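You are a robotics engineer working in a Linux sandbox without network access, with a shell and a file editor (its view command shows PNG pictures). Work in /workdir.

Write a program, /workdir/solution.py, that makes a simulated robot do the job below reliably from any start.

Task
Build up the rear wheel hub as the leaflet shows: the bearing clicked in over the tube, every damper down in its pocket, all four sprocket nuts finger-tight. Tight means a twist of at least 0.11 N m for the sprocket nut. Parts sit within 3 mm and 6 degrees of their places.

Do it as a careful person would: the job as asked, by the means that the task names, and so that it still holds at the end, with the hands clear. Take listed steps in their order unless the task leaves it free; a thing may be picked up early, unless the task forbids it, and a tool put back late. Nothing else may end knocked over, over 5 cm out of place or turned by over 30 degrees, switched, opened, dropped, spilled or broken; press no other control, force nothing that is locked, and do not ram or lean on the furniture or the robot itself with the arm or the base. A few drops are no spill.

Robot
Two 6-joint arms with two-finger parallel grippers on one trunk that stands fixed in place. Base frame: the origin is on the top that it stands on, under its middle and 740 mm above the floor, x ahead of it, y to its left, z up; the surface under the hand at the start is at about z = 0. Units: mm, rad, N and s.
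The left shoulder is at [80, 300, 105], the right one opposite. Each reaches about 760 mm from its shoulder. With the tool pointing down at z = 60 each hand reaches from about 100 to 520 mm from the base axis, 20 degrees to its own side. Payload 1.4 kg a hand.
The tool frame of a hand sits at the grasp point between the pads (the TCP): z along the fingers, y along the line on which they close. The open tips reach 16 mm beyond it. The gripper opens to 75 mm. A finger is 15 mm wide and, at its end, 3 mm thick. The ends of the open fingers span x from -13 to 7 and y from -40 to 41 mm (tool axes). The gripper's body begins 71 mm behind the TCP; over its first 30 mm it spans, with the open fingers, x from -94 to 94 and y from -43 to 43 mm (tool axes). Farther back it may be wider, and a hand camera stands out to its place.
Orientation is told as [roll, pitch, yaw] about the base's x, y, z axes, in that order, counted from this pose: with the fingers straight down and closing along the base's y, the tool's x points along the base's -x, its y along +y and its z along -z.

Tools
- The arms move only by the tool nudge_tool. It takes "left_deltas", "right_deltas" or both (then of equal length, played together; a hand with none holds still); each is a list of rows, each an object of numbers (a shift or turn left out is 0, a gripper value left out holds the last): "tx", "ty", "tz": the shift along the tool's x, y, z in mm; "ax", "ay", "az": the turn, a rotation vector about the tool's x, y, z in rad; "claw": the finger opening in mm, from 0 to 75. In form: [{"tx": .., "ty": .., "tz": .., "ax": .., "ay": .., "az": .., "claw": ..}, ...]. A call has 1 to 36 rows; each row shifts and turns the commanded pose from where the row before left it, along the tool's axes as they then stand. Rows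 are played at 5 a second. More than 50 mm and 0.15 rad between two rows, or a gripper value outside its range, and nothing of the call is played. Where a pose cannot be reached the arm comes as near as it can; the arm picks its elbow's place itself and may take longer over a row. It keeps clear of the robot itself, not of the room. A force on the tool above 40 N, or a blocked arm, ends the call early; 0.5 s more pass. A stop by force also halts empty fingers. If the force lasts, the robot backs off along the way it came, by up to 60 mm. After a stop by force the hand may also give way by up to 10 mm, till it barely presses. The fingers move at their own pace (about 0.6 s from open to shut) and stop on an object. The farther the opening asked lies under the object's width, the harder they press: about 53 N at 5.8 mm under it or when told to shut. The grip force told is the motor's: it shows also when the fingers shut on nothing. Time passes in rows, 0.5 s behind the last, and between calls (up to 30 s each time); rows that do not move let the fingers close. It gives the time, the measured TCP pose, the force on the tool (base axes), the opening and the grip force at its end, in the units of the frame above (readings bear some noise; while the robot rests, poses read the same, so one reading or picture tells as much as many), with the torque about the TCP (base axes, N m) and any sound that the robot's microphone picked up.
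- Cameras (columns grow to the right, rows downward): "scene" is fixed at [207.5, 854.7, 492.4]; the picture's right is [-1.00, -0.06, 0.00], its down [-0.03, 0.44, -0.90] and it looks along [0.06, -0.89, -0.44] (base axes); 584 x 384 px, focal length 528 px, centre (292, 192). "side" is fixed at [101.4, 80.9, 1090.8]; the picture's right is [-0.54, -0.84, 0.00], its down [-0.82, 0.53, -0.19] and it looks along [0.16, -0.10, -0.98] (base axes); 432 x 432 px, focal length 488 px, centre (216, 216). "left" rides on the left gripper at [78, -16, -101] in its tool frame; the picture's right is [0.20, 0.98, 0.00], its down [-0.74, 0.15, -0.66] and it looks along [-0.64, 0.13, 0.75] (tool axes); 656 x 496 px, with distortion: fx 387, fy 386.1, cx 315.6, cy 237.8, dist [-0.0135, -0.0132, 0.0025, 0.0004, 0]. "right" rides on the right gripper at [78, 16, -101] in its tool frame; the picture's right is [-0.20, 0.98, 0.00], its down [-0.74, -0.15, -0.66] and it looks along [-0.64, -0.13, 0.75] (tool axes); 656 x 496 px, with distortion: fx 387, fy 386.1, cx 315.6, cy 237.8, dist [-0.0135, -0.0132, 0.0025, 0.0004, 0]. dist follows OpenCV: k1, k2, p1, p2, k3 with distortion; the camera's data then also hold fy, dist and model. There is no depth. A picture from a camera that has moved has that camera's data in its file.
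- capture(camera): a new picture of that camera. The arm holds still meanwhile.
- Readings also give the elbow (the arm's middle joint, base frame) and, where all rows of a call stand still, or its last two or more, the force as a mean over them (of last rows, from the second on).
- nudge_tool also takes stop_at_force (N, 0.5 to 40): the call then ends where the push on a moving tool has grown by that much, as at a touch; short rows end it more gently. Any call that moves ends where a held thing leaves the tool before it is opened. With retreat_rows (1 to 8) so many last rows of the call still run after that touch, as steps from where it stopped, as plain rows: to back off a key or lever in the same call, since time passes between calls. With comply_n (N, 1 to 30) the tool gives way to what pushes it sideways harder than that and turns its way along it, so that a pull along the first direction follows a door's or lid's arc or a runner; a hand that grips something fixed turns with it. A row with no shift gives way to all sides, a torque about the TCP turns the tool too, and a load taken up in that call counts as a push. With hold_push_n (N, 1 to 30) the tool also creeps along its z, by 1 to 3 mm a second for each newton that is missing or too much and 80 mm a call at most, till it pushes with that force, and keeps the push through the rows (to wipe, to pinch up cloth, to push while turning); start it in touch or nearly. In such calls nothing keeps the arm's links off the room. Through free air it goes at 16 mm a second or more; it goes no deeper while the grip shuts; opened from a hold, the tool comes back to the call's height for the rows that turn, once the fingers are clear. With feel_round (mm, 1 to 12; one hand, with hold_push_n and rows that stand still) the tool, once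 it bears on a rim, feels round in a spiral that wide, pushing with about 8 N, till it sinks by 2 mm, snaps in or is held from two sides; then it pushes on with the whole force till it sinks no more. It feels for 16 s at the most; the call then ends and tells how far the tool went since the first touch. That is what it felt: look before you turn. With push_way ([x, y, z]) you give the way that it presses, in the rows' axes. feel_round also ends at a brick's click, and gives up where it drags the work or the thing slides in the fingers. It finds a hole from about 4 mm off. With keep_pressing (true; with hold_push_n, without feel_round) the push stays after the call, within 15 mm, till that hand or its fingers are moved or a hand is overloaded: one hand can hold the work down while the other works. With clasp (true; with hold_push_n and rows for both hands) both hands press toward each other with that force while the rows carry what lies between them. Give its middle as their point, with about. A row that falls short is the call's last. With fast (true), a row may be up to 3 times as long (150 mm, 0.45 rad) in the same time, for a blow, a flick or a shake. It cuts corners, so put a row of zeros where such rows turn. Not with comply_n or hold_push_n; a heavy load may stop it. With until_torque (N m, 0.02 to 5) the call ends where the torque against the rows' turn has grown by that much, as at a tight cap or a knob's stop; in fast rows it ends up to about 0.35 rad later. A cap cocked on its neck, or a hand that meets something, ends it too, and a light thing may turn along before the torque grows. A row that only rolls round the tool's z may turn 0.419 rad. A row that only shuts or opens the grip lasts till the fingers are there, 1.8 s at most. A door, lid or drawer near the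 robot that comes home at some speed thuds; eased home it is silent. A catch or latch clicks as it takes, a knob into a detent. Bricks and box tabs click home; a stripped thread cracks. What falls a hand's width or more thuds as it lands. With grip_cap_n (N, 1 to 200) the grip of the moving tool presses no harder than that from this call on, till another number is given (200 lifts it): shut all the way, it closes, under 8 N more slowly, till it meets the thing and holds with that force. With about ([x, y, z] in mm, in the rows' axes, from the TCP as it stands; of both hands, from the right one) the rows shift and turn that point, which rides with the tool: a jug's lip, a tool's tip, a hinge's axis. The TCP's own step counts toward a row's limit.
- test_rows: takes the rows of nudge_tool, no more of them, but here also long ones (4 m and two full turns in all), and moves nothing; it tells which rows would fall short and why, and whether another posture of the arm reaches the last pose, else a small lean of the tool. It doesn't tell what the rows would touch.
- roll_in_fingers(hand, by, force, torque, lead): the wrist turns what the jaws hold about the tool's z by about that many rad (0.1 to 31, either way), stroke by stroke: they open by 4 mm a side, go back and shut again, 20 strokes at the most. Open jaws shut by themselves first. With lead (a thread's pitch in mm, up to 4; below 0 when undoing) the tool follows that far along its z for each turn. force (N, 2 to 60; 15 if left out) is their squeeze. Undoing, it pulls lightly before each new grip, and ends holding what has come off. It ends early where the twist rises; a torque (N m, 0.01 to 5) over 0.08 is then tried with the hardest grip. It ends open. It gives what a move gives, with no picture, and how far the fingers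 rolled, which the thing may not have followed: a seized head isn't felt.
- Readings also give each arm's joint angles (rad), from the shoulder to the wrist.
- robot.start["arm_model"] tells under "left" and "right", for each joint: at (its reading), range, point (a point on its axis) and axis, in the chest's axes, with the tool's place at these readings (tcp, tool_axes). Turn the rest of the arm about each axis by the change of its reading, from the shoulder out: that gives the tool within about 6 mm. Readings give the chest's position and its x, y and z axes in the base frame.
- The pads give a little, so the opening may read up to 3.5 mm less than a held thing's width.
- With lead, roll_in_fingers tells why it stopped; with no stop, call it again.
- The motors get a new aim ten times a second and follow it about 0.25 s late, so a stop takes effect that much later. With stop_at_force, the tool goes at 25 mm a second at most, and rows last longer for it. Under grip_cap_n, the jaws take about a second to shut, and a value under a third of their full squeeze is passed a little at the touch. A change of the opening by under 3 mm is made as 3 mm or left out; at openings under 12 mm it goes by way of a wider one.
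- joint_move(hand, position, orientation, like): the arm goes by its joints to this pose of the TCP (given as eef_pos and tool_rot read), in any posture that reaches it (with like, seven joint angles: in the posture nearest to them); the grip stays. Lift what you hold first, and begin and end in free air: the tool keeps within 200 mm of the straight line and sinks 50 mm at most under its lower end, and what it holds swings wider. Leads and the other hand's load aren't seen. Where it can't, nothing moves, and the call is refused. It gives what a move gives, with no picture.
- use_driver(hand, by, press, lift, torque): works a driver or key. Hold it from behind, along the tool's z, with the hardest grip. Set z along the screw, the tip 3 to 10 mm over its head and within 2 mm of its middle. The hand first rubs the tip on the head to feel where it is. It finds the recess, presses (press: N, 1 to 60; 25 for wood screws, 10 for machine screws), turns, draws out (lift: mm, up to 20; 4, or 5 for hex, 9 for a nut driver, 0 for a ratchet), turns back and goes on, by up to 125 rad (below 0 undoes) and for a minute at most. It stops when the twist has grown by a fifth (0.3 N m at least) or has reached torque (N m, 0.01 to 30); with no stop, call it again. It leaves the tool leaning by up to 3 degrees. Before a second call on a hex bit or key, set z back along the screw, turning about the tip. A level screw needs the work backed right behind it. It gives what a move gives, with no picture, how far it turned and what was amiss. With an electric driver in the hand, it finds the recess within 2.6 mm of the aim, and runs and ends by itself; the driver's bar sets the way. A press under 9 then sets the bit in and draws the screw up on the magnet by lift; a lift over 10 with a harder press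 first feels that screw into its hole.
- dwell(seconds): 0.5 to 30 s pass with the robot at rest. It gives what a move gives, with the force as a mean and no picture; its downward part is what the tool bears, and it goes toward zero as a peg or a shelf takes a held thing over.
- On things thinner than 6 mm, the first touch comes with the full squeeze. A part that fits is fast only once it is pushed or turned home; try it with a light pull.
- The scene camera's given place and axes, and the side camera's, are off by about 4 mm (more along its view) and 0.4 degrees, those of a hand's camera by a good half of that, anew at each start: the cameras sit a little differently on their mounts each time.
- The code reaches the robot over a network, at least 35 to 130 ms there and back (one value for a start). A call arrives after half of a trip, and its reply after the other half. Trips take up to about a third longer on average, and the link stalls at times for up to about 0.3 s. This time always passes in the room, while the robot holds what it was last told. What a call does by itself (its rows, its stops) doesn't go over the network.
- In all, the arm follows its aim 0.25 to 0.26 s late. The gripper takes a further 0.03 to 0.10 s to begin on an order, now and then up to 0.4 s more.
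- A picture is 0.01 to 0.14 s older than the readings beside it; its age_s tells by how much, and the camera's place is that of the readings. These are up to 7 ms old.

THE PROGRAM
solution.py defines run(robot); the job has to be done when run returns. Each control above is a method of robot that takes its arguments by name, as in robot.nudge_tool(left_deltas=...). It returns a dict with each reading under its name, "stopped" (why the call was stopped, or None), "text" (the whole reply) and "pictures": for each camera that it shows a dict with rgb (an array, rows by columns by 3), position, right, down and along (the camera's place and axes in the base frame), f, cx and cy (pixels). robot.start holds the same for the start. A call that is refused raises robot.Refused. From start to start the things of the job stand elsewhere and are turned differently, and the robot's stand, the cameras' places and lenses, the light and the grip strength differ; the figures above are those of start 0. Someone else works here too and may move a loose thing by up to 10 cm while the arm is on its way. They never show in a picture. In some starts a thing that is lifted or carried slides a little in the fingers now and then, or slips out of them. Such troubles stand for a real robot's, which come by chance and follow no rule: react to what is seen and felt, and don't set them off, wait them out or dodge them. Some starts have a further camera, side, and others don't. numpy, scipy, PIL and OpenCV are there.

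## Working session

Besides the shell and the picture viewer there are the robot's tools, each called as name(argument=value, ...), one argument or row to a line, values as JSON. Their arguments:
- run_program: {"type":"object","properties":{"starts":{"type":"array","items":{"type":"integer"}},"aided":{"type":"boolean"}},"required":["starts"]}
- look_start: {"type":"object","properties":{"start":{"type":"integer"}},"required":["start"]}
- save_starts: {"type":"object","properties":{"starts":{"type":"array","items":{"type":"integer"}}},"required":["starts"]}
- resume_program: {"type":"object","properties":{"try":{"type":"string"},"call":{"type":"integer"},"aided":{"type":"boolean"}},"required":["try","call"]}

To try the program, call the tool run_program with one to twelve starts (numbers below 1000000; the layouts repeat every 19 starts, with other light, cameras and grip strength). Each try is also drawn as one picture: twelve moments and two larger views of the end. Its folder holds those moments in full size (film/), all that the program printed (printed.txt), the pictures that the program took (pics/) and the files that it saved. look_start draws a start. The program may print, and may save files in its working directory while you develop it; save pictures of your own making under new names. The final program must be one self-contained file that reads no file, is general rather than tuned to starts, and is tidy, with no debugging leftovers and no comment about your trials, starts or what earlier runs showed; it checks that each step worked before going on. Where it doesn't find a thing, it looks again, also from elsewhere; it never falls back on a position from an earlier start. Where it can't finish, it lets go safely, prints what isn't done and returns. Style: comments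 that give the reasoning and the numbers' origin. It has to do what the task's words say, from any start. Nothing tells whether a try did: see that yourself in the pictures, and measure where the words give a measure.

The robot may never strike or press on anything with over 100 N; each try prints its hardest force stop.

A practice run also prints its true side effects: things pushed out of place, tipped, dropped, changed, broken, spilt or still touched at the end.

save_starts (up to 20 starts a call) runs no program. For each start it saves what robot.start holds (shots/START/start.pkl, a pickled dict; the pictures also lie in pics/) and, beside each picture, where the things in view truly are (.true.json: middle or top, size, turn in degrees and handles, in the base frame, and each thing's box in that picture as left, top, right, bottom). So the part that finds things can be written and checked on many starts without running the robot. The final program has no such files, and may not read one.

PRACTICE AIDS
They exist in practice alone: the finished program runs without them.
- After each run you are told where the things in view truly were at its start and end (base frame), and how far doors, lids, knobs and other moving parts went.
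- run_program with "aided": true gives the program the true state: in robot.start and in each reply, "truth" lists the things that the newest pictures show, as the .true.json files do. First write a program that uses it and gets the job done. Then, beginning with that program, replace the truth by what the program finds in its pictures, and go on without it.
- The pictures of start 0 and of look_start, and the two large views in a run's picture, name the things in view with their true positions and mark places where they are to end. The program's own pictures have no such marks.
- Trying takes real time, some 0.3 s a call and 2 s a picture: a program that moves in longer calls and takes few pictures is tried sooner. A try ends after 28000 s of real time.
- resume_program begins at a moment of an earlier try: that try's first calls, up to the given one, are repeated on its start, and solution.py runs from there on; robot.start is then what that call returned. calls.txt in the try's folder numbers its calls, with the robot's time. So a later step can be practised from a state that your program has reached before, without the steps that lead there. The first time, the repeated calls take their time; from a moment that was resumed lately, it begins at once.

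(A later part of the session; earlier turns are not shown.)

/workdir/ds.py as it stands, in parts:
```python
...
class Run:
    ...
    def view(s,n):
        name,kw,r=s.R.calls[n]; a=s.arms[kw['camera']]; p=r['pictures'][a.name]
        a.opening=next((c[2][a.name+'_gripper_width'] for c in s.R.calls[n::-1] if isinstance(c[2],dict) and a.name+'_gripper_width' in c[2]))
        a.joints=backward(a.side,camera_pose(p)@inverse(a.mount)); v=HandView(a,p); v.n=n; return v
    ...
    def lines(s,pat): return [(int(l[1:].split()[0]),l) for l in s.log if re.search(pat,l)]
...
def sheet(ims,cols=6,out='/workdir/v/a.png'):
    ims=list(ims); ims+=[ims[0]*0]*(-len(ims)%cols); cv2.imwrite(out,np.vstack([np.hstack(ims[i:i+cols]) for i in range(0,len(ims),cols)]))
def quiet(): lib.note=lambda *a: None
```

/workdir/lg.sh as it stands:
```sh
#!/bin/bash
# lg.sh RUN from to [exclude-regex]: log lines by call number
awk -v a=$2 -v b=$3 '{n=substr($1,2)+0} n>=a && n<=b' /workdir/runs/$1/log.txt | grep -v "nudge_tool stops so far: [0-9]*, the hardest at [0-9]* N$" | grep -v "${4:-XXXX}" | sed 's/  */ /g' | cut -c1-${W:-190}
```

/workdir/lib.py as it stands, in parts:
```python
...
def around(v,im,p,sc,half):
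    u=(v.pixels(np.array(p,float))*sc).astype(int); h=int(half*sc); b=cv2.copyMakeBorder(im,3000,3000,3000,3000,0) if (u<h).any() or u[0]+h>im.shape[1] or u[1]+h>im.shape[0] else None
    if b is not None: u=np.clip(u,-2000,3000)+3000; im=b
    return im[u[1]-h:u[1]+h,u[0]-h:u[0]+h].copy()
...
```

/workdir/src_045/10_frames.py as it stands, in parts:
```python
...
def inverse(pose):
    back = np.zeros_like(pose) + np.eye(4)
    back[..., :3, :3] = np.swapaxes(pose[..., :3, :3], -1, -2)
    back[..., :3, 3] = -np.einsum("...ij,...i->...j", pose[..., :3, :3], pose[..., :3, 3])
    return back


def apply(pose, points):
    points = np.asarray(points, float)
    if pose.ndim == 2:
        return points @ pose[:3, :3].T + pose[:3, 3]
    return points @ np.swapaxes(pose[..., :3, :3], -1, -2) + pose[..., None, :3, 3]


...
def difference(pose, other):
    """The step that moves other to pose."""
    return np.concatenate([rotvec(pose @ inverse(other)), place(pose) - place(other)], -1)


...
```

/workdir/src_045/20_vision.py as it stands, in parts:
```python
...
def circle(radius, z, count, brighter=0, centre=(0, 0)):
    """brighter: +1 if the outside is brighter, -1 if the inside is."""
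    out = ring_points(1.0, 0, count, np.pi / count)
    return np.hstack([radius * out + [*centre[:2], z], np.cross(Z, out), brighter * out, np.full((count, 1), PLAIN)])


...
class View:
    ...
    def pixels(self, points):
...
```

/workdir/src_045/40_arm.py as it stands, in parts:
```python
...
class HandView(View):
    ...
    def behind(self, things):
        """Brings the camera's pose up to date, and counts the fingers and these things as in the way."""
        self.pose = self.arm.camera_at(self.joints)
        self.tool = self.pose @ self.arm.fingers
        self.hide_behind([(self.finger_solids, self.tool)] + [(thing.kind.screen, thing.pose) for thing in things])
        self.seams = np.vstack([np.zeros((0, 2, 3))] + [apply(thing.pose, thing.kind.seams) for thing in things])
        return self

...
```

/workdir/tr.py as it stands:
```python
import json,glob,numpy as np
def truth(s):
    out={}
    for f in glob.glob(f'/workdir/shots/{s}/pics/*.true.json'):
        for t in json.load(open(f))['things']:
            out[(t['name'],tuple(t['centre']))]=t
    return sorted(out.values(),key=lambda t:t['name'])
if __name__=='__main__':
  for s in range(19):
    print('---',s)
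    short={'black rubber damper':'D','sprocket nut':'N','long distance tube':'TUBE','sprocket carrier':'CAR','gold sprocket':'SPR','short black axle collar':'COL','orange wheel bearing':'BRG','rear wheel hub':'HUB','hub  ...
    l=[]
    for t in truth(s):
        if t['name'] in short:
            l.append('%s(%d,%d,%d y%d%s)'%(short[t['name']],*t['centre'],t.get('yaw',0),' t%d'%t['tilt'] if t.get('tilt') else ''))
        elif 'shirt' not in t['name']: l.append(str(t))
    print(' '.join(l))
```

```bash
cd /workdir && W=200 ./lg.sh 045_start236 468 504 "at \[\|test_rows"
```

```text
[469 2889s] checkpoint left2
[469 2890s] PLAN nut [386. 20. 18.] 0 left lean -4 cost 4.25 True [-32. 32. 48.]
[474 2902s] other (-40, 0.19) (-25, 0.22, 99)
[474 2902s] see nut (-40, 0.19, True, array([ -0. , -0.28, -41.63, -1.39, 3.94, 0.16]), 'z', 11.994662762317379)
[474 2902s] TROUBLE the nut isn't where it was
[478 2915s] seek ['nut'] left [370. 86. 258.] [('nut', array([375., 84., 18.]), 179)]
[478 2921s] PLAN nut [375. 84. 18.] 179 left lean 132 cost 37.46 False [210. 160. 20.]
[481 2936s] other (31, 0.63) (50, 0.74, 0)
[481 2936s] see nut (31, 0.63, True, array([ -0.15, 0.26, -33.93, 4.26, -2.14, 0.44]), 'z', 25.23240531776821)
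[484 2941s] other (29, 0.57) (44, 0.65, 0)
[484 2941s] see nut (29, 0.57, True, array([ 0.53, -0.13, 11.45, -1.79, -2.03, -0.81]), 'z', 24.417465151130852)
[487 2946s] took nut 13.4 [-0.01 -0.12 -0.06 0.36 -0.19 0.55]
[489 2951s] held nut 0.55 46 0.73 [ 0.25 3.01 -0.99 -0.21 0.51 -0.11] 13.4
[489 2955s] onward False inf [210. 100. 20.] 90
[495 2975s] > nudge_tool left hand out of reach, approached as far as the arm can: row 3 (row 3: the arm would meet the robot's body; short by 6.0 mm and 0.0 rad)
[496 2976s] TROUBLE the left hand can't get there
[497 2977s] > nudge_tool left hand out of reach, approached as far as the arm can: row 1 (row 1: the arm would meet the robot's body; short by 6.0 mm and 0.0 rad)
[498 2977s] TROUBLE the left hand can't get there
[499 2978s] > nudge_tool left hand out of reach, approached as far as the arm can: row 1 (row 1: the arm would meet the robot's body; short by 6.0 mm and 0.0 rad)
[500 2978s] TROUBLE the left hand can't get there
[501 2979s] > nudge_tool left hand out of reach, approached as far as the arm can: row 1 (row 1: the arm would meet the robot's body; short by 6.0 mm and 0.0 rad)
[502 2980s] TROUBLE the left hand can't get there
[503 2980s] > nudge_tool left hand out of reach, approached as far as the arm can: row 1 (row 1: the arm would meet the robot's body; short by 6.0 mm and 0.0 rad)
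[504 2981s] TROUBLE the left hand can't get there
```

```bash
cd /workdir && W=200 ./lg.sh 045_start245 84 150 "at \[\|test_rows"
```

```text
[84 659s] held bearing 0.67 236 0.75 [-0. -0.2 0. -0.1 -0.01 0.03] 35.5
[84 659s] base hub 0.74 116 [-0.44 0.26 -0.15 -0.32 -0.62 -0.19]
[84 659s] stands [ 0.3 -0.41 0.18 0.38 -1.03 -5.5 ] lag 2.06 [1.4, -2.3, 6.4]
[88 673s] base hub 0.69 139 [-0.15 0.02 -0.37 0.58 0.24 0.52]
[88 673s] seated bearing 0.86 258 0.87 high 0.64 tilt 0.16 [ 0.17 -0.11]
[92 681s] base hub 0.6 113 [-0.11 0.12 -0.04 -0.66 -0.45 0.43]
[94 689s] > nudge_tool heard: snap
[94 689s] press 11.36 9.43 [-3.9, -2.4, 23.1] True
[95 693s] base hub 0.62 116 [-0.34 0.83 -0.06 -1.05 1.17 -2.75]
[95 693s] felt 0.46 left 0
[98 701s] base hub 0.64 130 [-0.13 0.06 0.12 0.8 0.53 0.88]
[98 701s] seated bearing 0.79 228 0.78 high 0.19 tilt 0.35 [0. 0.05]
[98 701s] checkpoint left11
[98 703s] PLAN damper [456. 71. 22.] 0 left lean -8 cost 2.46 True [38. 0. 80.]
[101 713s] board 0.87 22 [ 0.93 -0.33 0. ]
[101 713s] see damper (247, 0.8, True, array([-0.01, 0.34, 0.29, 1.24, -1.69, -1.09]), 'z', 11.354880798173307)
[105 723s] took damper 28.8 [-0.11 0.09 0.19 -0.13 0. 0.51]
[107 730s] held damper 0.65 188 0.72 [ 0.82 -0.87 1.29 -0.41 0.16 1. ] 28.8
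[107 730s] onward True 1.35 [38. 0. 80.] 0
[110 739s] held damper 0.68 208 0.75 [ 0.56 -0.45 0.27 -0.23 0.05 0.12] 28.8
[110 739s] base hub 0.64 99 [-0.18 -0.04 0.08 -0.58 -1. 0.13]
[112 743s] held damper 0.6 157 0.67 [-0.24 -0.47 1.25 0.98 0.4 -0.04] 28.8
[112 743s] base hub 0.61 92 [-0.19 0. -0.21 -0.43 -0.34 -0.21]
[112 743s] trim [ 0.41 -0.13 -0.91]
[114 751s] held damper 0.55 146 0.64 [-0.04 0.04 -0.2 -0.04 -0.08 -0.04] 28.8
[114 751s] base hub 0.63 92 [-0.51 0.06 0.17 -0.5 -0.91 -1.47]
[114 751s] stands [ 0.36 -0.24 -0.08 0.19 -0.61 -3.19] lag 3.95 [3.2, -1.8, 11.4]
[116 768s] held damper 0.56 147 0.65 [ 0.02 0.08 -0.05 -0.15 -0.03 0.09] 28.8
[116 768s] base hub 0.62 88 [-0.48 0.08 -0.02 -0.08 -0.42 -1.58]
[116 768s] stands [ 0.54 -0.3 0.06 -0.02 -0.43 -3.12] lag 4.02 [-2.3, 2.0, 4.6]
[118 780s] held damper 0.58 146 0.65 [-0.01 0.07 0.03 -0.07 0.04 0.13] 28.8
[118 780s] base hub 0.64 95 [-0.47 0.14 -0.06 -0.26 0.01 -1.35]
[118 780s] stands [ 0.52 -0.49 0.07 0.35 -0.75 -3.42] lag 3.95 [3.2, -2.2, 10.8]
[120 797s] held damper 0.56 122 0.63 [-0.07 0.12 -0.09 -0.18 -0.01 0.15] 28.8
[120 797s] base hub 0.64 95 [-0.53 0.24 0.13 0.38 0.53 -1.61]
[120 797s] stands [ 0.61 -0.43 0.2 0.17 -0.75 -3.37] lag 3.74 [-2.9, 2.7, 7.4]
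[122 812s] held damper 0.6 129 0.65 [ 0.42 0.17 -0.45 -0.57 -0.1 0.11] 28.8
[122 812s] base hub 0.63 96 [-0.44 0.11 -0.19 0.16 0.2 -1.4 ]
[122 812s] stands [ 0.59 0.19 0.92 -0.65 -0.26 -3.52] lag 4.06 [1.3, -2.0, 12.3]
[124 827s] held damper 0.61 116 0.62 [-0.63 0.32 -0.47 0.01 -0.16 0.05] 28.8
[124 827s] base hub 0.63 92 [-0.56 -0.01 -0.4 0.02 -0.32 -1.18]
[124 827s] stands [ 1.08 -0.15 1.68 -0.89 0.25 -3.16] lag 4.42 [3.2, -2.4, 11.0]
[126 839s] held damper 0.59 119 0.62 [-0.08 0. -0.05 -0.05 0.01 0.12] 28.8
[126 839s] base hub 0.63 96 [-0.52 0.17 -0.07 0.51 0.4 -1.13]
[126 839s] stands [ 1.09 -0.41 1.02 -0.07 -0.39 -3.43] lag 4.04 [0.4, -2.3, 11.5]
[128 859s] held damper 0.61 121 0.63 [-0.2 0.09 0.02 0.09 0. 0.07] 28.8
[128 859s] base hub 0.64 95 [-0.47 0.15 -0.05 -0.18 0.04 -1.52]
[128 859s] stands [ 1.05 -0.79 0.38 -0.41 -0.42 -3.27] lag 3.74 [0.7, -0.4, 11.6]
[130 871s] held damper 0.63 127 0.64 [-0.14 0.17 -0.08 -0.05 -0.01 0.05] 28.8
[130 871s] base hub 0.64 99 [-0.48 0.12 -0.03 0.11 0.23 -1.1 ]
[130 871s] stands [ 1.48 -0.62 0.09 -0.07 -0.27 -3.52] lag 3.97 [2.6, -2.8, 11.5]
[132 886s] held damper 0.62 121 0.63 [ 0.08 0.04 0.09 -0.04 0.08 0.1 ] 28.8
[132 886s] base hub 0.64 98 [-0.47 0.13 -0.11 0.09 0.43 -1.44]
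[132 886s] stands [ 1.35 -0.56 -0.18 -0.27 -0.28 -3.43] lag 3.82 [-3.6, 2.9, 6.1]
[134 897s] wide 0.62 112 0.61 -> 0.6 134 0.65
[134 897s] held damper 0.62 112 0.61 [-0.13 0.03 -0.1 0. -0. 0.07] 28.8
[134 897s] base hub 0.64 97 [-0.5 0.08 0.01 0.21 0.34 -1.15]
[134 897s] stands [ 1.6 -0.47 -0.14 -0.51 -0.09 -3.38] lag 4.1 [2.2, -2.6, 10.4]
[136 913s] held damper 0.59 120 0.63 [-0.03 0.03 0.05 -0.06 0.07 0.13] 28.8
[136 913s] base hub 0.63 96 [-0.54 0.14 0.33 0.44 0.43 -1.37]
[136 913s] stands [ 1.46 -0.68 -0.68 -0.66 -0.34 -3.3 ] lag 3.95 [-2.4, 2.5, 6.3]
[138 924s] held damper 0.57 147 0.65 [-0.18 0.19 -0.25 0.1 0. -0.12] 28.8
[138 924s] base hub 0.64 99 [-0.5 0.07 0.12 0.78 0.48 -0.9 ]
[138 924s] stands [ 1.71 -0.57 0. -0.3 -0.42 -3.53] lag 3.98 [3.0, -3.4, 8.7]
[140 938s] held damper 0.57 129 0.64 [-0.1 0.13 -0.01 0.07 -0.02 -0.05] 28.8
[140 938s] base hub 0.64 98 [-0.47 0.12 0.1 0.6 0.38 -1.35]
[140 938s] stands [ 1.78 -0.58 0.04 -0.42 -0.22 -3.25] lag 3.69 [-2.1, 1.3, 6.1]
[142 951s] held damper 0.62 119 0.62 [ 0.03 -0.14 0.16 0.01 -0.02 0.05] 28.8
[142 951s] base hub 0.62 96 [-0.5 0.08 -0.12 0.72 0.49 -1. ]
[142 951s] stands [ 1.63 -0.64 0.27 -0.74 0.33 -3.24] lag 4.42 [3.0, -3.6, 8.5]
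[144 964s] wide 0.59 112 0.62 -> 0.63 121 0.63
[144 964s] held damper 0.59 112 0.62 [ 0.22 -0.06 0.26 -0.09 0.12 0.15] 28.8
[144 964s] base hub 0.64 99 [-0.51 0.08 -0.02 0.78 0.87 -1.34]
[144 964s] stands [ 1.46 -0.23 -0.25 -0.65 0.04 -3.46] lag 4.1 [-3.2, 0.8, 7.4]
[144 964s] TROUBLE the damper doesn't go in
[146 976s] onward True 1.32 [38. 0. 80.] 0
[149 981s] held damper 0.69 215 0.77 [ 0.62 -0.27 0.19 -0.07 0.01 -0.05] 28.8
[149 981s] base hub 0.65 105 [-0.18 0.02 0.41 0.9 1.11 0.33]
```

```bash
cd /workdir && cat cr.py; python3 cr.py 045_start245 150 101 107 112 114 128 144; grep -a "stands\|PLAN\|onward\|TROUBLE" runs/045_start245/log.txt | awk 'NR>24' | cut -c1-130 | awk 'NR%3==0 || /PLAN|onward|TROUBLE/' | head -120
```

```text
# cr.py RUN half call...: crops around the fingertips (raw | overlay picture of the run)
from ds import *
import sys
quiet(); r=Run(sys.argv[1]); half=float(sys.argv[2]); ims=[]
for n in map(int,sys.argv[3:]):
    v=r.view(n).behind([]); p=apply(v.tool,[0,0,14.]); f=f'/workdir/runs/{r.name}/o{n:04d}.jpg'
    if os.path.exists(f):
        o=cv2.imread(f)[::-1,::-1]; px=(v.pixels(p)+.5)*2-.5; size=340; sc=size/(2*half*v.scale(p))/2
        im=cv2.warpAffine(np.ascontiguousarray(o),np.array([[sc,0,size/2-sc*px[0]],[0,sc,size/2-sc*px[1]]]),(size,size),flags=cv2.INTER_CUBIC)[::-1,::-1]
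        im=np.ascontiguousarray((255*(im/255)**.75).astype(np.uint8)); cv2.putText(im,str(n),(2,14),0,.5,(0,255,255),1,cv2.LINE_AA); ims.append(im)
    else: ims.append(crop(v,[],p,half,340,str(n)))
sheet(ims,4)
[144 964s] TROUBLE the damper doesn't go in
[146 976s]   onward True 1.32 [38.  0. 80.] 0
[155 1013s]    stands [-0.23 -0.19  0.    0.52  0.19 -3.65] lag 3.86 [1.4, -1.5, 12.0]
[161 1056s]    stands [ 0.07 -0.35  0.03  0.82  0.01 -3.67] lag 3.78 [2.7, -2.6, 12.7]
[167 1099s]    stands [ 0.08 -0.44 -0.22 -0.17  0.52 -4.09] lag 3.69 [-2.0, 2.2, 7.2]
[173 1137s]    stands [ 0.6  -0.84  0.05 -0.15 -0.48 -4.37] lag 3.93 [3.7, -2.6, 7.9]
[179 1175s]    stands [ 0.56 -0.96 -0.57 -0.97 -0.58 -4.55] lag 3.39 [2.4, -2.5, 8.7]
[183 1197s] TROUBLE the damper doesn't go in
[185 1205s]   onward True 1.25 [38.  0. 80.] 0
[194 1236s]    stands [-0.09  0.21  0.25  1.02  0.01 -5.16] lag 2.4 [1.9, -1.7, 8.2]
[200 1269s]    stands [ 0.28 -0.09 -0.35 -0.24  0.01 -5.19] lag 1.95 [-1.6, 2.9, 7.6]
[206 1306s]    stands [ 0.19 -0.4  -0.79 -0.25 -0.65 -5.12] lag 1.69 [0.3, -1.0, 7.1]
[212 1363s]    stands [ 0.36 -0.23 -0.11 -0.03 -0.75 -5.31] lag 1.81 [2.9, -3.1, 8.9]
[218 1419s]    stands [-0.21 -0.41  0.06  0.76 -0.77 -5.43] lag 1.61 [1.4, -1.5, 8.8]
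[222 1454s] TROUBLE the damper doesn't go in
[224 1467s]   onward False inf [150.   0.  10.] 0
[230 1494s] PLAN damper [150.   0.  10.] 0 left lean 0 cost 2.01 True [ 0. 38. 80.]
[240 1519s]   onward True 1.19 [ 0. 38. 80.] 0
[251 1580s]    stands [-0.06  0.67  0.33 -0.8  -1.21 -3.18] lag 4.24 [-2.0, 2.8, 6.8]
[257 1627s]    stands [-0.4   1.11 -0.69 -0.12 -1.02 -3.35] lag 4.35 [1.3, -0.2, 8.9]
[263 1670s]    stands [-0.63  1.32 -0.33  0.48  0.11 -4.03] lag 3.65 [4.9, -1.5, 9.8]
[269 1718s]    stands [-0.81  0.87 -0.7  -1.13  0.64 -3.71] lag 3.69 [3.8, 0.1, 11.0]
[275 1761s]    stands [-0.54  1.7   0.69 -1.25 -0.62 -3.49] lag 4.54 [3.4, -1.8, 9.8]
[277 1777s] TROUBLE the damper doesn't go in
[279 1785s]   onward True 1.16 [ 0. 38. 80.] 0
[290 1841s]    stands [-0.42  0.61  0.57 -0.66 -0.5  -3.39] lag 3.86 [3.5, -0.6, 11.2]
[296 1891s]    stands [-1.57  0.06 -0.78 -1.06 -0.69 -4.33] lag 3.89 [1.2, -0.9, 10.2]
[302 1932s]    stands [-0.74  0.78 -0.17 -1.04 -0.96 -3.75] lag 3.85 [3.4, -0.8, 10.4]
[308 1979s]    stands [-1.62  0.33 -0.77 -1.09 -0.8  -4.37] lag 3.46 [-3.5, 2.8, 4.2]
[314 2023s]    stands [-0.66  0.99  0.34  0.44 -0.42 -3.61] lag 3.16 [3.8, -1.4, 11.0]
[316 2041s] TROUBLE the damper doesn't go in
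[318 2051s]   onward True 1.16 [ 0. 38. 80.] 0
[329 2099s]    stands [-0.63  0.27  0.17 -0.27 -0.46 -3.5 ] lag 3.74 [3.1, -0.1, 15.4]
[335 2149s]    stands [-1.13  0.36 -0.51 -0.91 -1.65 -4.12] lag 3.68 [2.3, 0.4, 12.3]
[341 2187s]    stands [-0.68  0.59 -0.18  0.51  0.76 -3.9 ] lag 3.62 [3.6, -1.2, 13.0]
[347 2235s]    stands [-1.14  1.55  0.24 -0.48 -1.48 -3.76] lag 3.56 [3.5, -0.6, 13.1]
[353 2274s]    stands [-0.48  1.67 -0.07  0.01  0.77 -3.9 ] lag 3.66 [5.0, -1.1, 12.3]
[355 2290s] TROUBLE the damper doesn't go in
[357 2301s]   onward False inf [150.  60.  10.] 0
[363 2325s] PLAN damper [150.  60.  10.] 0 left lean 0 cost 2.06 True [ 0. 38. 80.]
[373 2347s]   onward True 1.47 [ 0. 38. 80.] 0
[380 2368s]    stands [ 0.21  0.23  0.71 -1.07  0.21 -4.61] lag 2.72 [5.4, -1.7, 10.3]
[386 2408s]    stands [-0.73 -0.01 -0.64 -0.44 -2.3  -5.25] lag 2.93 [2.8, -1.5, 7.5]
[392 2442s]    stands [ 0.44  0.78 -0.12 -1.02 -0.28 -4.53] lag 2.94 [3.7, -2.0, 6.0]
[398 2479s]    stands [ 0.16  1.94 -0.3  -0.98 -0.01 -4.48] lag 2.76 [-1.7, 2.3, 2.4]
[404 2513s]    stands [ 0.27  1.08  0.11  0.84  0.26 -5.19] lag 2.87 [4.5, -2.9, 7.0]
[410 2557s]    stands [ 0.03  1.03  0.39 -0.56 -0.65 -4.62] lag 3.36 [-0.6, 1.1, 1.4]
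[410 2557s] TROUBLE the damper doesn't go in
[412 2568s]   onward True 1.38 [38.  0. 80.] 0
[419 2589s]    stands [ 0.77 -0.72 -0.45 -0.7  -0.68 -4.99] lag 2.62 [4.2, -5.5, 8.2]
[425 2627s]    stands [ 1.1  -0.81 -0.37 -0.95  0.4  -4.82] lag 2.28 [-1.7, 1.8, 5.0]
[431 2665s]    stands [ 0.79 -1.22  0.25 -0.45  0.77 -4.59] lag 2.88 [-3.7, 3.1, 3.0]
[437 2706s]    stands [ 1.95 -0.99 -1.08  0.27  0.03 -5.1 ] lag 2.42 [-1.9, 1.9, 2.1]
[443 2747s]    stands [ 1.2  -0.49  0.31 -0.68  0.66 -4.73] lag 2.99 [1.9, -4.1, 7.9]
[449 2787s]    stands [ 2.23 -1.38 -0.07  0.96  1.12 -4.82] lag 2.61 [-1.8, 2.0, 0.8]
[449 2787s] TROUBLE the damper doesn't go in
[451 2795s]   onward True 1.23 [ 0. 38. 80.] 0
[458 2814s]    stands [-0.26  0.07  0.15 -1.13  0.89 -5.04] lag 2.94 [4.2, -2.3, 11.0]
[464 2839s]    stands [-0.73  0.01  0.02 -0.45 -1.78 -5.4 ] lag 2.88 [3.3, -1.9, 9.3]
[470 2863s]    stands [-0.38 -0.   -0.51 -0.63 -0.69 -5.59] lag 2.43 [3.4, -2.8, 8.5]
[476 2889s]    stands [ 0.16  0.73 -0.13 -1.88  0.41 -4.89] lag 2.26 [1.7, -1.0, 6.2]
[482 2914s]    stands [ 0.44  1.48  0.45 -0.07  0.3  -5.38] lag 2.63 [2.7, -1.3, 6.6]
[488 2947s]    stands [ 0.07  1.55 -0.73 -0.3   0.07 -5.44] lag 2.89 [2.7, -1.3, 7.1]
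[488 2947s] TROUBLE the damper doesn't go in
[490 2957s]   onward False inf [150.  60.  10.] 0
[496 2975s] PLAN damper [150.  60.  10.] 0 left lean -8 cost 2.18 True [ 0. 38. 80.]
[505 2992s]   onward True 1.3 [ 0. 38. 80.] 0
[514 3037s]    stands [-0.31  1.76 -0.27 -0.98  0.7  -4.95] lag 1.86 [1.7, -0.8, 9.8]
[520 3073s]    stands [-0.69  1.52 -0.25  1.35 -0.35 -5.99] lag 1.48 [3.3, -1.3, 7.9]
[526 3121s]    stands [-0.31  2.21 -0.16 -1.06 -0.51 -5.69] lag 1.58 [1.5, -0.4, 6.3]
[532 3168s]    stands [ 0.41  1.76  0.6  -0.95  1.12 -5.25] lag 1.28 [2.8, -1.5, 5.1]
[538 3212s]    stands [-0.76  1.66 -0.9   0.97 -1.14 -5.66] lag 1.88 [2.1, -0.7, 5.5]
[542 3239s] TROUBLE the damper doesn't go in
[544 3248s]   onward True 1.24 [ 0. 38. 80.] 0
[553 3284s]    stands [-0.23  0.45 -0.06 -1.21 -0.29 -4.62] lag 2.58 [-1.2, 3.0, 6.0]
[559 3327s]    stands [ 0.15  1.85 -0.18 -0.47  0.16 -4.84] lag 2.26 [3.7, -2.8, 11.3]
[565 3370s]    stands [-0.59  3.18 -0.2   0.34 -0.3  -5.46] lag 1.39 [2.0, -1.0, 9.2]
[571 3411s]    stands [ 0.09  2.55  0.23 -1.19  0.92 -4.59] lag 2.26 [2.4, 0.3, 12.9]
[577 3455s]    stands [-0.12  3.04  0.51  0.33 -0.93 -4.85] lag 2.25 [1.9, -0.3, 14.5]
[581 3485s] TROUBLE the damper doesn't go in
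[583 3495s]   onward True 1.25 [ 0. 38. 80.] 0
[592 3534s]    stands [ 0.09  0.41  0.4  -0.46 -1.82 -2.78] lag 4.05 [-0.4, 1.2, 8.3]
[598 3573s]    stands [ 0.29  1.93 -0.29 -0.2  -0.61 -2.96] lag 4.21 [0.8, -1.2, 13.2]
[604 3617s]    stands [ 0.52  3.14  0.37  0.88  0.09 -4.1 ] lag 2.91 [0.5, 0.0, 7.1]
[610 3655s]    stands [ 0.07  1.79  0.08 -0.57  0.18 -2.92] lag 4.47 [0.1, -0.1, 9.8]
[616 3697s]    stands [ 0.92  3.39 -0.12  1.36 -0.67 -3.99] lag 3.36 [-0.4, 3.0, 6.4]
[620 3723s] TROUBLE the damper doesn't go in
[622 3736s]   onward False inf [150. 120.  10.] 0
```

View /workdir/v/a.png

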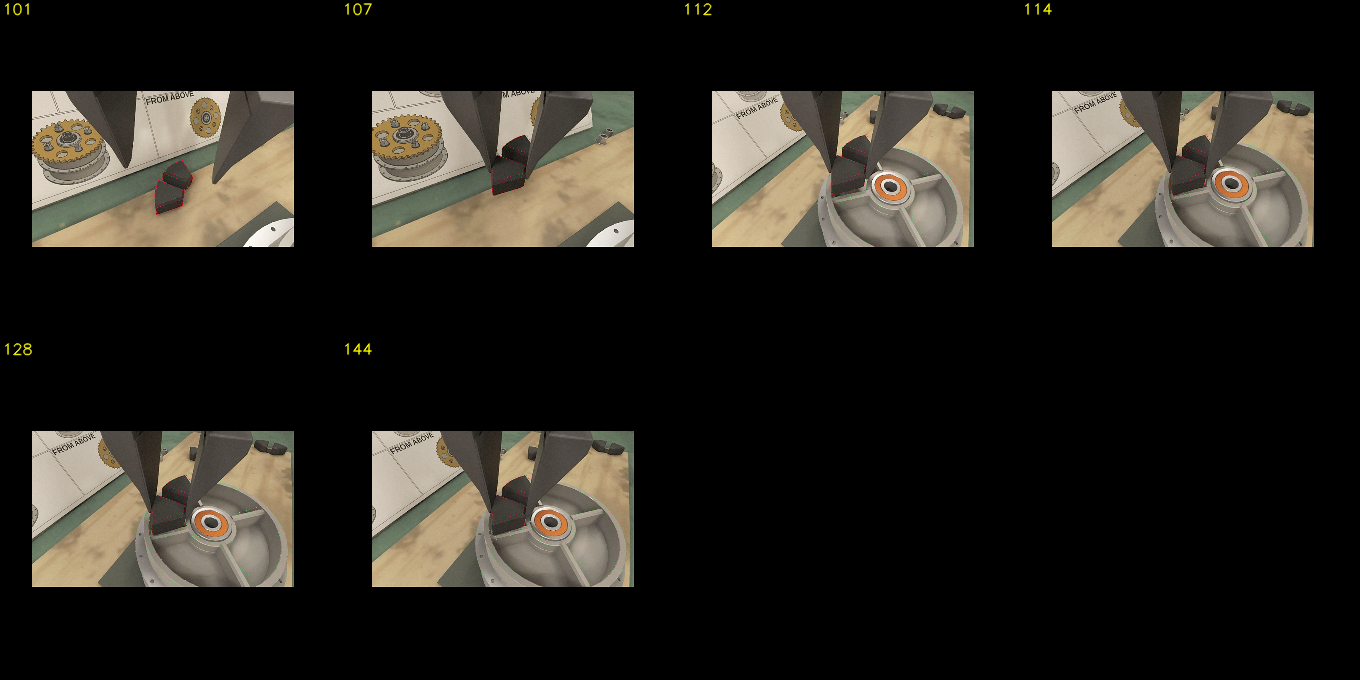

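```bash
cd /workdir && python3 - <<'EOF'
import cv2,numpy as np
ims=[]
for n in (112,114,194,380,520,592):
    import os
    f=f'runs/045_start245/o{n:04d}.jpg'
    if not os.path.exists(f): print('no',n); continue
    o=cv2.imread(f); c=o[220:680,400:960]; c=(255*(c/255)**.7).astype(np.uint8); cv2.putText(c,str(n),(2,14),0,.5,(0,255,255),1); ims.append(c)
cv2.imwrite('v/a.png',np.vstack([np.hstack(ims[:3]),np.hstack(ims[3:6])]))
EOF
```

```text
(no output)
```

View /workdir/v/a.png

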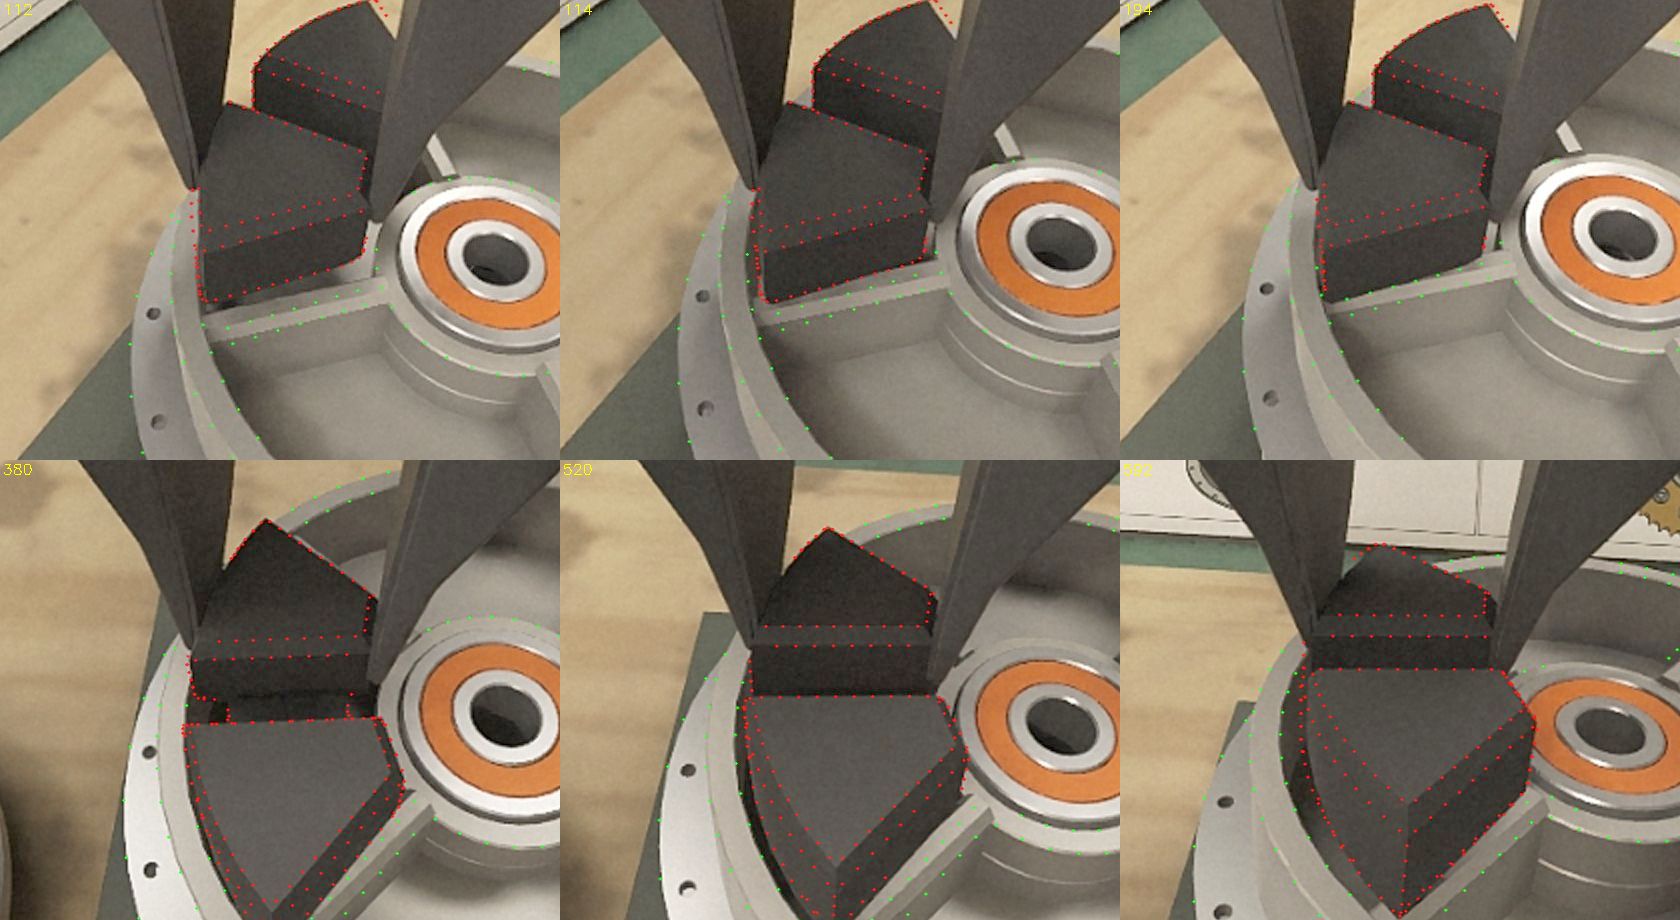

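```bash
cd /workdir && for f in runs/04[245]_start*/log.txt; do grep -a "stands\|PLAN\|checkpoint\|felt" $f | awk -v f=$f '/PLAN/{ if(k=="damper" && n) print substr(f,6,12), arm, lean, n, out; k=$4; out=""; n=0; for(i=1;i<=NF;i++){ if($i=="lean"){lean=$(i+1); arm=$(i-1)} } next} /stands/{n++; s=$0; sub(/.*stands \[/,"",s); split(s,a,/[] ]+/); j=(a[1]=="")?1:0; match($0,/lag [-0-9.]+/); out=out" "a[6+j]"/"substr($0,RSTART+4,RLENGTH-4)} /felt/{out=out" felt"$4}' ; done | cut -c1-150 | awk '{c[$4]++; if($4>2) print} END{for(k in c) print k,c[k]}'
```

```text
045_start245 left -8 48  -3.19/3.95 -3.12/4.02 -3.42/3.95 -3.37/3.74 -3.52/4.06 -3.16/4.42 -3.43/4.04 -3.27/3.74 -3.52/3.97 -3.43/3.82 -3.38/4.1 -3.3/
045_start245 left 0 48  -3.11/3.8 -3.23/4.13 -3.18/4.24 -3.3/4.19 -3.45/3.88 -3.35/4.35 -4.05/4.35 -3.79/4.37 -4.03/3.65 -3.59/4.17 -4.12/3.78 -3.71/3
045_start245 left 0 48  -4.61/2.72 -4.05/3.33 -4.97/3.16 -5.25/2.93 -5.01/2.17 -4.74/2.33 -4.53/2.94 -4.78/2.4 -4.93/3.09 -4.48/2.76 -5.54/2.74 -4.83/
1 113
2 3
48 3
```

```bash
cd /workdir && head -8 runs/045_start245/log.txt | cut -c1-200; for f in runs/04[245]_start*/log.txt; do grep -a "stands\|PLAN\|checkpoint\|felt" $f | awk -v f=$f '/PLAN/{ if(k=="damper" && n && n<4) all=all" |"substr(arm,1,1) lean out; k=$4; out=""; n=0; for(i=1;i<=NF;i++){ if($i=="lean"){lean=$(i+1); arm=$(i-1)} } next} /stands/{n++; s=$0; sub(/.*stands \[/,"",s); split(s,a,/[] ]+/); j=(a[1]=="")?1:0; match($0,/lag [-0-9.]+/); out=out" "a[6+j]"/"substr($0,RSTART+4,RLENGTH-4)} END{print substr(f,6,12), all}' ; done | cut -c1-150; cat ds.py
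```

```text
[17 59s] fingers 0.77
[32 237s] fingers 0.84
[32 345s] first sightings [('hub', 'r', 0.84), ('hub', 'r', 0.86), ('sprocket', 'l', 0.98), ('sprocket', 'l', 0.94), ('carrier', 'l', 0.83), ('carrier', 'l', 0.86), ('hub', 'l', 0.73), ('sprocket', 'l
[32 387s]    at [ 154. -226.   12.] 2 5 collar 1 [ 155. -226.   12.] 63 0.79 True
[32 396s]    at [ 256. -288.   12.] 3 5 damper 0 [ 252. -288.   22.] 128 0.84 True
[32 399s]    at [162.  88.  12.] 2 4 bearing 0 [152.  93.   6.] 103 0.78 True
[32 404s]    at [ 394. -158.   12.] 2 5 damper 0 [ 387. -156.   22.] 141 0.86 True
[32 409s]    at [456.  66.  12.] 3 5 damper 0 [456.  71.  22.] 109 0.8 True
042_start190  |r-8 -9.22/-1.31 |r-8 -8.47/0.12 |r-8 -10.21/-1.15 |l-16 -8.98/-0.4
042_start192  |r-8 -9.25/-1.07 |r-8 -7.63/0.39 |r-16 -7./1.4 |r-16 -8.46/-0.02
042_start193  |l-8 -8.74/-0.07 |r0 -6.49/1.24 |r-16 -8.11/0.7 |r-16 -7.34/0.78
042_start195  |l0 -7.72/0.81 |r-8 -9.37/-0.79 |r0 -8.19/0.64 |l-8 -9.19/-0.9
042_start197  |r0 -9.28/-0.79 |r-8 -10.35/-1.44 |r-8 -6.89/1.22 |r-16 -7.84/0.57
042_start198  |r0 -7.89/0.5 |r0 -7.55/0.51 |r-8 -8.24/-0.1 |r-8 -8.92/-1.04
042_start199  |r-8 -10.94/-1.78 |r-8 -10.07/-1.9 |r-8 -8.83/-0.52 |r-8 -9.03/0.27
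042_start203  |r-8 -9.31/-0.82 |r-8 -6.19/1.88 |r-16 -7.51/0.79 |l-8 -9.16/0.02
042_start204  |r0 -6.88/1.2 |r-8 -7.51/0.65 |r-8 -3.12/3.8 -7.27/0.53 |l0 -10.56/-1.99
042_start207  |l-8 -9.71/-1.27 |r-8 -8.99/-0.15 |r-8 -9.28/-0.33 |r16 -7.22/1.51
044_start213  |r-8 -8.59/-0.13 |r-8 -8.49/0.01 |r8 -8.24/-0.67 |r-16 -9.02/-0.66
044_start214  |r-8 -10.64/-1.54 |l0 -9.22/-0.12 |r0 -3.3/3.89 -6.81/1.95 |r-8 -8.77/0.06
044_start215  |r0 -6.42/1.33 |r-8 -8.59/-0.1 |r-16 -7.13/0.92 |r-16 -8.18/0.06
044_start217  |r0 -7.84/0.76 |r0 -7.5/0.54 |r-8 -8.33/0.46 |r-8 -8.52/-0.1
044_start219  |l0 -6.24/1.87 |r-24 -8.51/-0.25 |r-24 -8.98/-0.37 |l0 -9.61/-1.19
044_start220  |r0 -8.94/0.1 |l-8 -10.11/-1.26 |r-16 -10.24/-1.26 |l-8 -7.45/0.74
044_start221  |l-8 -9.37/-0.73 |r0 -6.93/0.56 |r-16 -7.68/0.88 |l0 -9.56/-1.6
044_start223  |r0 -6.03/1.86 |r-8 -8.67/-0.24 |r-8 -7.78/0.76 |l0 -9.2/-1.37
044_start225  |r0 -6.07/2.18 |r-8 -8.9/0.24 |l0 -7.96/0.35 |r0 -9.44/-0.33
044_start227  |r8 -8.07/0.5 |r-16 -7.86/1.3 |r-8 -9.19/-0.48 |l-8 -8.1/0.45
045_start228  |r-8 -8.54/-0.65 |r-8 -9.23/-0.1 |r-8 -8.79/-0.08 |l-16 -8.93/-0.24
045_start229  |r0 -9.83/-0.94 |r-8 -8.8/-0.68 |r-16 -7.77/0.73 |r-16 -9.15/0.15
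045_start230  |r-8 -7.59/0.02 |r-8 -8.87/-0.14 |r-16 -8.47/0.04 |r-16 -8.73/0.07
045_start231  |l-8 -10.3/-1.25 |r8 -6.49/2.07 |r-16 -9.78/-1.08 |r-16 -8.87/-0.7
045_start235  |r0 -9.04/-0.09 |r-8 -9.26/0.12 |r-8 -8.77/-0.11 |r-16 -9.02/-0.58
045_start236  |r0 -7.03/1.38 |r0 -8.79/-0.61 |r-8 -9.2/-0.72 |r-8 -8.43/-0.01
045_start237  |r-8 -10.16/-1.22 |r-8 -9.68/-1.19 |r-8 -3.5/3.98 -6.58/1.61 |r-8 -8.49/0.2
045_start240  |l-8 -8.52/0.13 |r-8 -8.6/0.07 |l0 -9.43/-1.33 |l0 -7.38/0.46
045_start241 
045_start243  |r0 -7.74/1.05 |r-8 -9.24/-0.3 |r8 -9.03/-0.91 |r-24 -7.84/1.24
045_start245 
045_start246 
# dev: perception data set from recorded runs
from lib import *
import lib, re, os
from tr import truth as layout_truth
RUNS=['007_start%d'%s for s in (23,24,25,26,27,29,31,34,35,37)]+['035_start%d'%s for s in (38,41,47,49)]+['036_start%d'%s for s in (42,44,48,56,57)]
KN={k.name:k for k in RESTS}
class Run:
    def __init__(s,name):
        s.name=name; s.start=int(name.split('start')[1]); s.R=R=Replay(name); s.arms={k:Arm(R,k) for k in ('left','right')}
        f=f'/workdir/runs/{name}/cal2.pkl'
        if not os.path.exists(f):
            if name.startswith('007'):
                arms,views,L,T,W=calibrated(s.start); lf=find_leaflet(views,L[BOARD]); L[LEAFLET]=lf; arms={a.name:a for a in arms}
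            else:
                job=ck(name+'/survey'); arms={a.name:a for a in job.arms}; L={t.kind:t for t in job.room.things}
            pickle.dump(({k:(a.errors,a.fingers) for k,a in arms.items()},{k.name:L[k].pose for k in (BOARD,HUB,CARRIER,SPROCKET,LEAFLET) if L.get(k)}),open(f,'wb'))
        A,P=pickle.load(open(f,'rb'))
        for k,a in s.arms.items(): a.errors,a.fingers=A[k]
        s.L={k:Thing(k,P[k.name]) for k in (BOARD,HUB,CARRIER,SPROCKET,LEAFLET) if k.name in P}
        s.board=s.L[BOARD]; tr=layout_truth(s.start%19); b=[t for t in tr if 'board' in t['name']][0]['centre']; W=s.board.pose@shift(-b[0],-b[1],0)
        s.T=[(KN[NAMES[t['name']]],apply(W,t['centre']),t['tilt']) for t in tr if NAMES.get(t['name']) in KN]
        s.room=room=Room(); room.furnish(s.L)
        s.caps=[n for n,c in enumerate(R.calls) if c[0]=='capture']
        for n in s.caps[:14]: k=R.calls[n][1]['camera']; s.arms[k].casts.append(colour_cast(R.calls[n][2]['pictures'][k]))
        lg=f'/workdir/runs/{name}/log.txt'; s.log=open(lg).read().split('\n') if os.path.exists(lg) else []
    def view(s,n):
        name,kw,r=s.R.calls[n]; a=s.arms[kw['camera']]; p=r['pictures'][a.name]
        a.opening=next((c[2][a.name+'_gripper_width'] for c in s.R.calls[n::-1] if isinstance(c[2],dict) and a.name+'_gripper_width' in c[2]))
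        a.joints=backward(a.side,camera_pose(p)@inverse(a.mount)); v=HandView(a,p); v.n=n; return v
    def survey(s): return [s.view(n) for n in s.caps[:14]]
    def lines(s,pat): return [(int(l[1:].split()[0]),l) for l in s.log if re.search(pat,l)]
    def nearest(s,p,kind=None):
        return min((t for t in s.T if kind is None or t[0] is kind),key=lambda t:np.linalg.norm(t[1]-p))
def crop(v,things,point,half=40,size=240,label='',gm=0.75):
    px=v.pixels(np.array(point,float)); sc=size/(2*half*v.focal[0]/np.linalg.norm(place(v.pose)-point))
    M=np.array([[sc,0,size/2-sc*px[0]],[0,sc,size/2-sc*px[1]]]); im=cv2.warpAffine((255*(v.rgb[:,:,::-1]/255)**gm).astype(np.uint8),M,(size,size),flags=cv2.INTER_CUBIC)
    for t in things:
        E=carried(t.pose,v.edges_of(t.kind.shape,t.pose))
        for u in (v.pixels(E[:,:3])@M[:,:2].T+M[:,2]) if len(E) else []: cv2.circle(im,(int(u[0]*16),int(u[1]*16)),10,(0,0,255),-1,cv2.LINE_AA,4)
    im=np.ascontiguousarray(im[::-1,::-1])
    for i,l in enumerate(label.split('\n')): cv2.putText(im,l,(2,11+12*i),0,.38,(0,255,255),1,cv2.LINE_AA)
    return im
def sheet(ims,cols=6,out='/workdir/v/a.png'):
    ims=list(ims); ims+=[ims[0]*0]*(-len(ims)%cols); cv2.imwrite(out,np.vstack([np.hstack(ims[i:i+cols]) for i in range(0,len(ims),cols)]))
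def quiet(): lib.note=lambda *a: None
```

```bash
cd /workdir && cat > t60.py <<'EOF'
from ds import *
quiet(); ims=[]
for name,ns in (('045_start245',(101,114,380,520)),('045_start240',None)):
    r=Run(name); print(name,[ (k,difference(inverse(a.fingers),a.mount).round(2)) for k,a in r.arms.items()]); print(r.arms['left'].errors)
    if ns is None: ns=[n for n,l in r.lines('held damper')][3:4]+[n for n,l in r.lines('stands')][-100:][3:6]
    for n in ns:
        v=r.view(n).behind([]); op=v.arm.opening
        im=cv2.resize((255*(v.rgb[:,:,::-1]/255)**.6).astype(np.uint8),None,fx=3,fy=3,interpolation=cv2.INTER_CUBIC)
        for P in both_fingers(sum((finger_slice(z,3) for z in (16,11,5,0,-8,-15)),[]),op):
            for u in (v.pixels(apply(v.tool,P))+.5)*3-.5: cv2.circle(im,(int(u[0]*16),int(u[1]*16)),16,(0,0,255),-1,cv2.LINE_AA,4)
        c=around(v,im,apply(v.tool,[0,0,14.]),3,70)[::-1,::-1].copy(); cv2.putText(c,'%s %d'%(name[-3:],n),(2,14),0,.5,(0,255,255),1); ims.append(c)
sheet(ims,4)
EOF
python3 t60.py
```

```text
045_start245 [('left', array([-0.  , -0.  , -0.01, -2.08,  1.93,  2.48])), ('right', array([ 0.  ,  0.  ,  0.  , -1.23,  2.79,  1.53]))]
[-0.   -0.    0.    1.56 -3.   -7.22  0.   -0.01 -0.01  0.09 -0.01 -0.04  0.02 -0.   -0.01  0.   -0.01 -0.   -2.2   2.45 -0.42]
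045_start240 [('left', array([-0.  ,  0.  , -0.  , -2.32,  1.16, -1.19])), ('right', array([-0.01,  0.  ,  0.  , -1.55, -1.02,  0.15]))]
[-0.   -0.    0.    5.12 -2.42 -2.52  0.   -0.01  0.01  0.04  0.05 -0.1   0.02  0.   -0.01  0.   -0.    0.   -1.51  1.27 -4.07]
```

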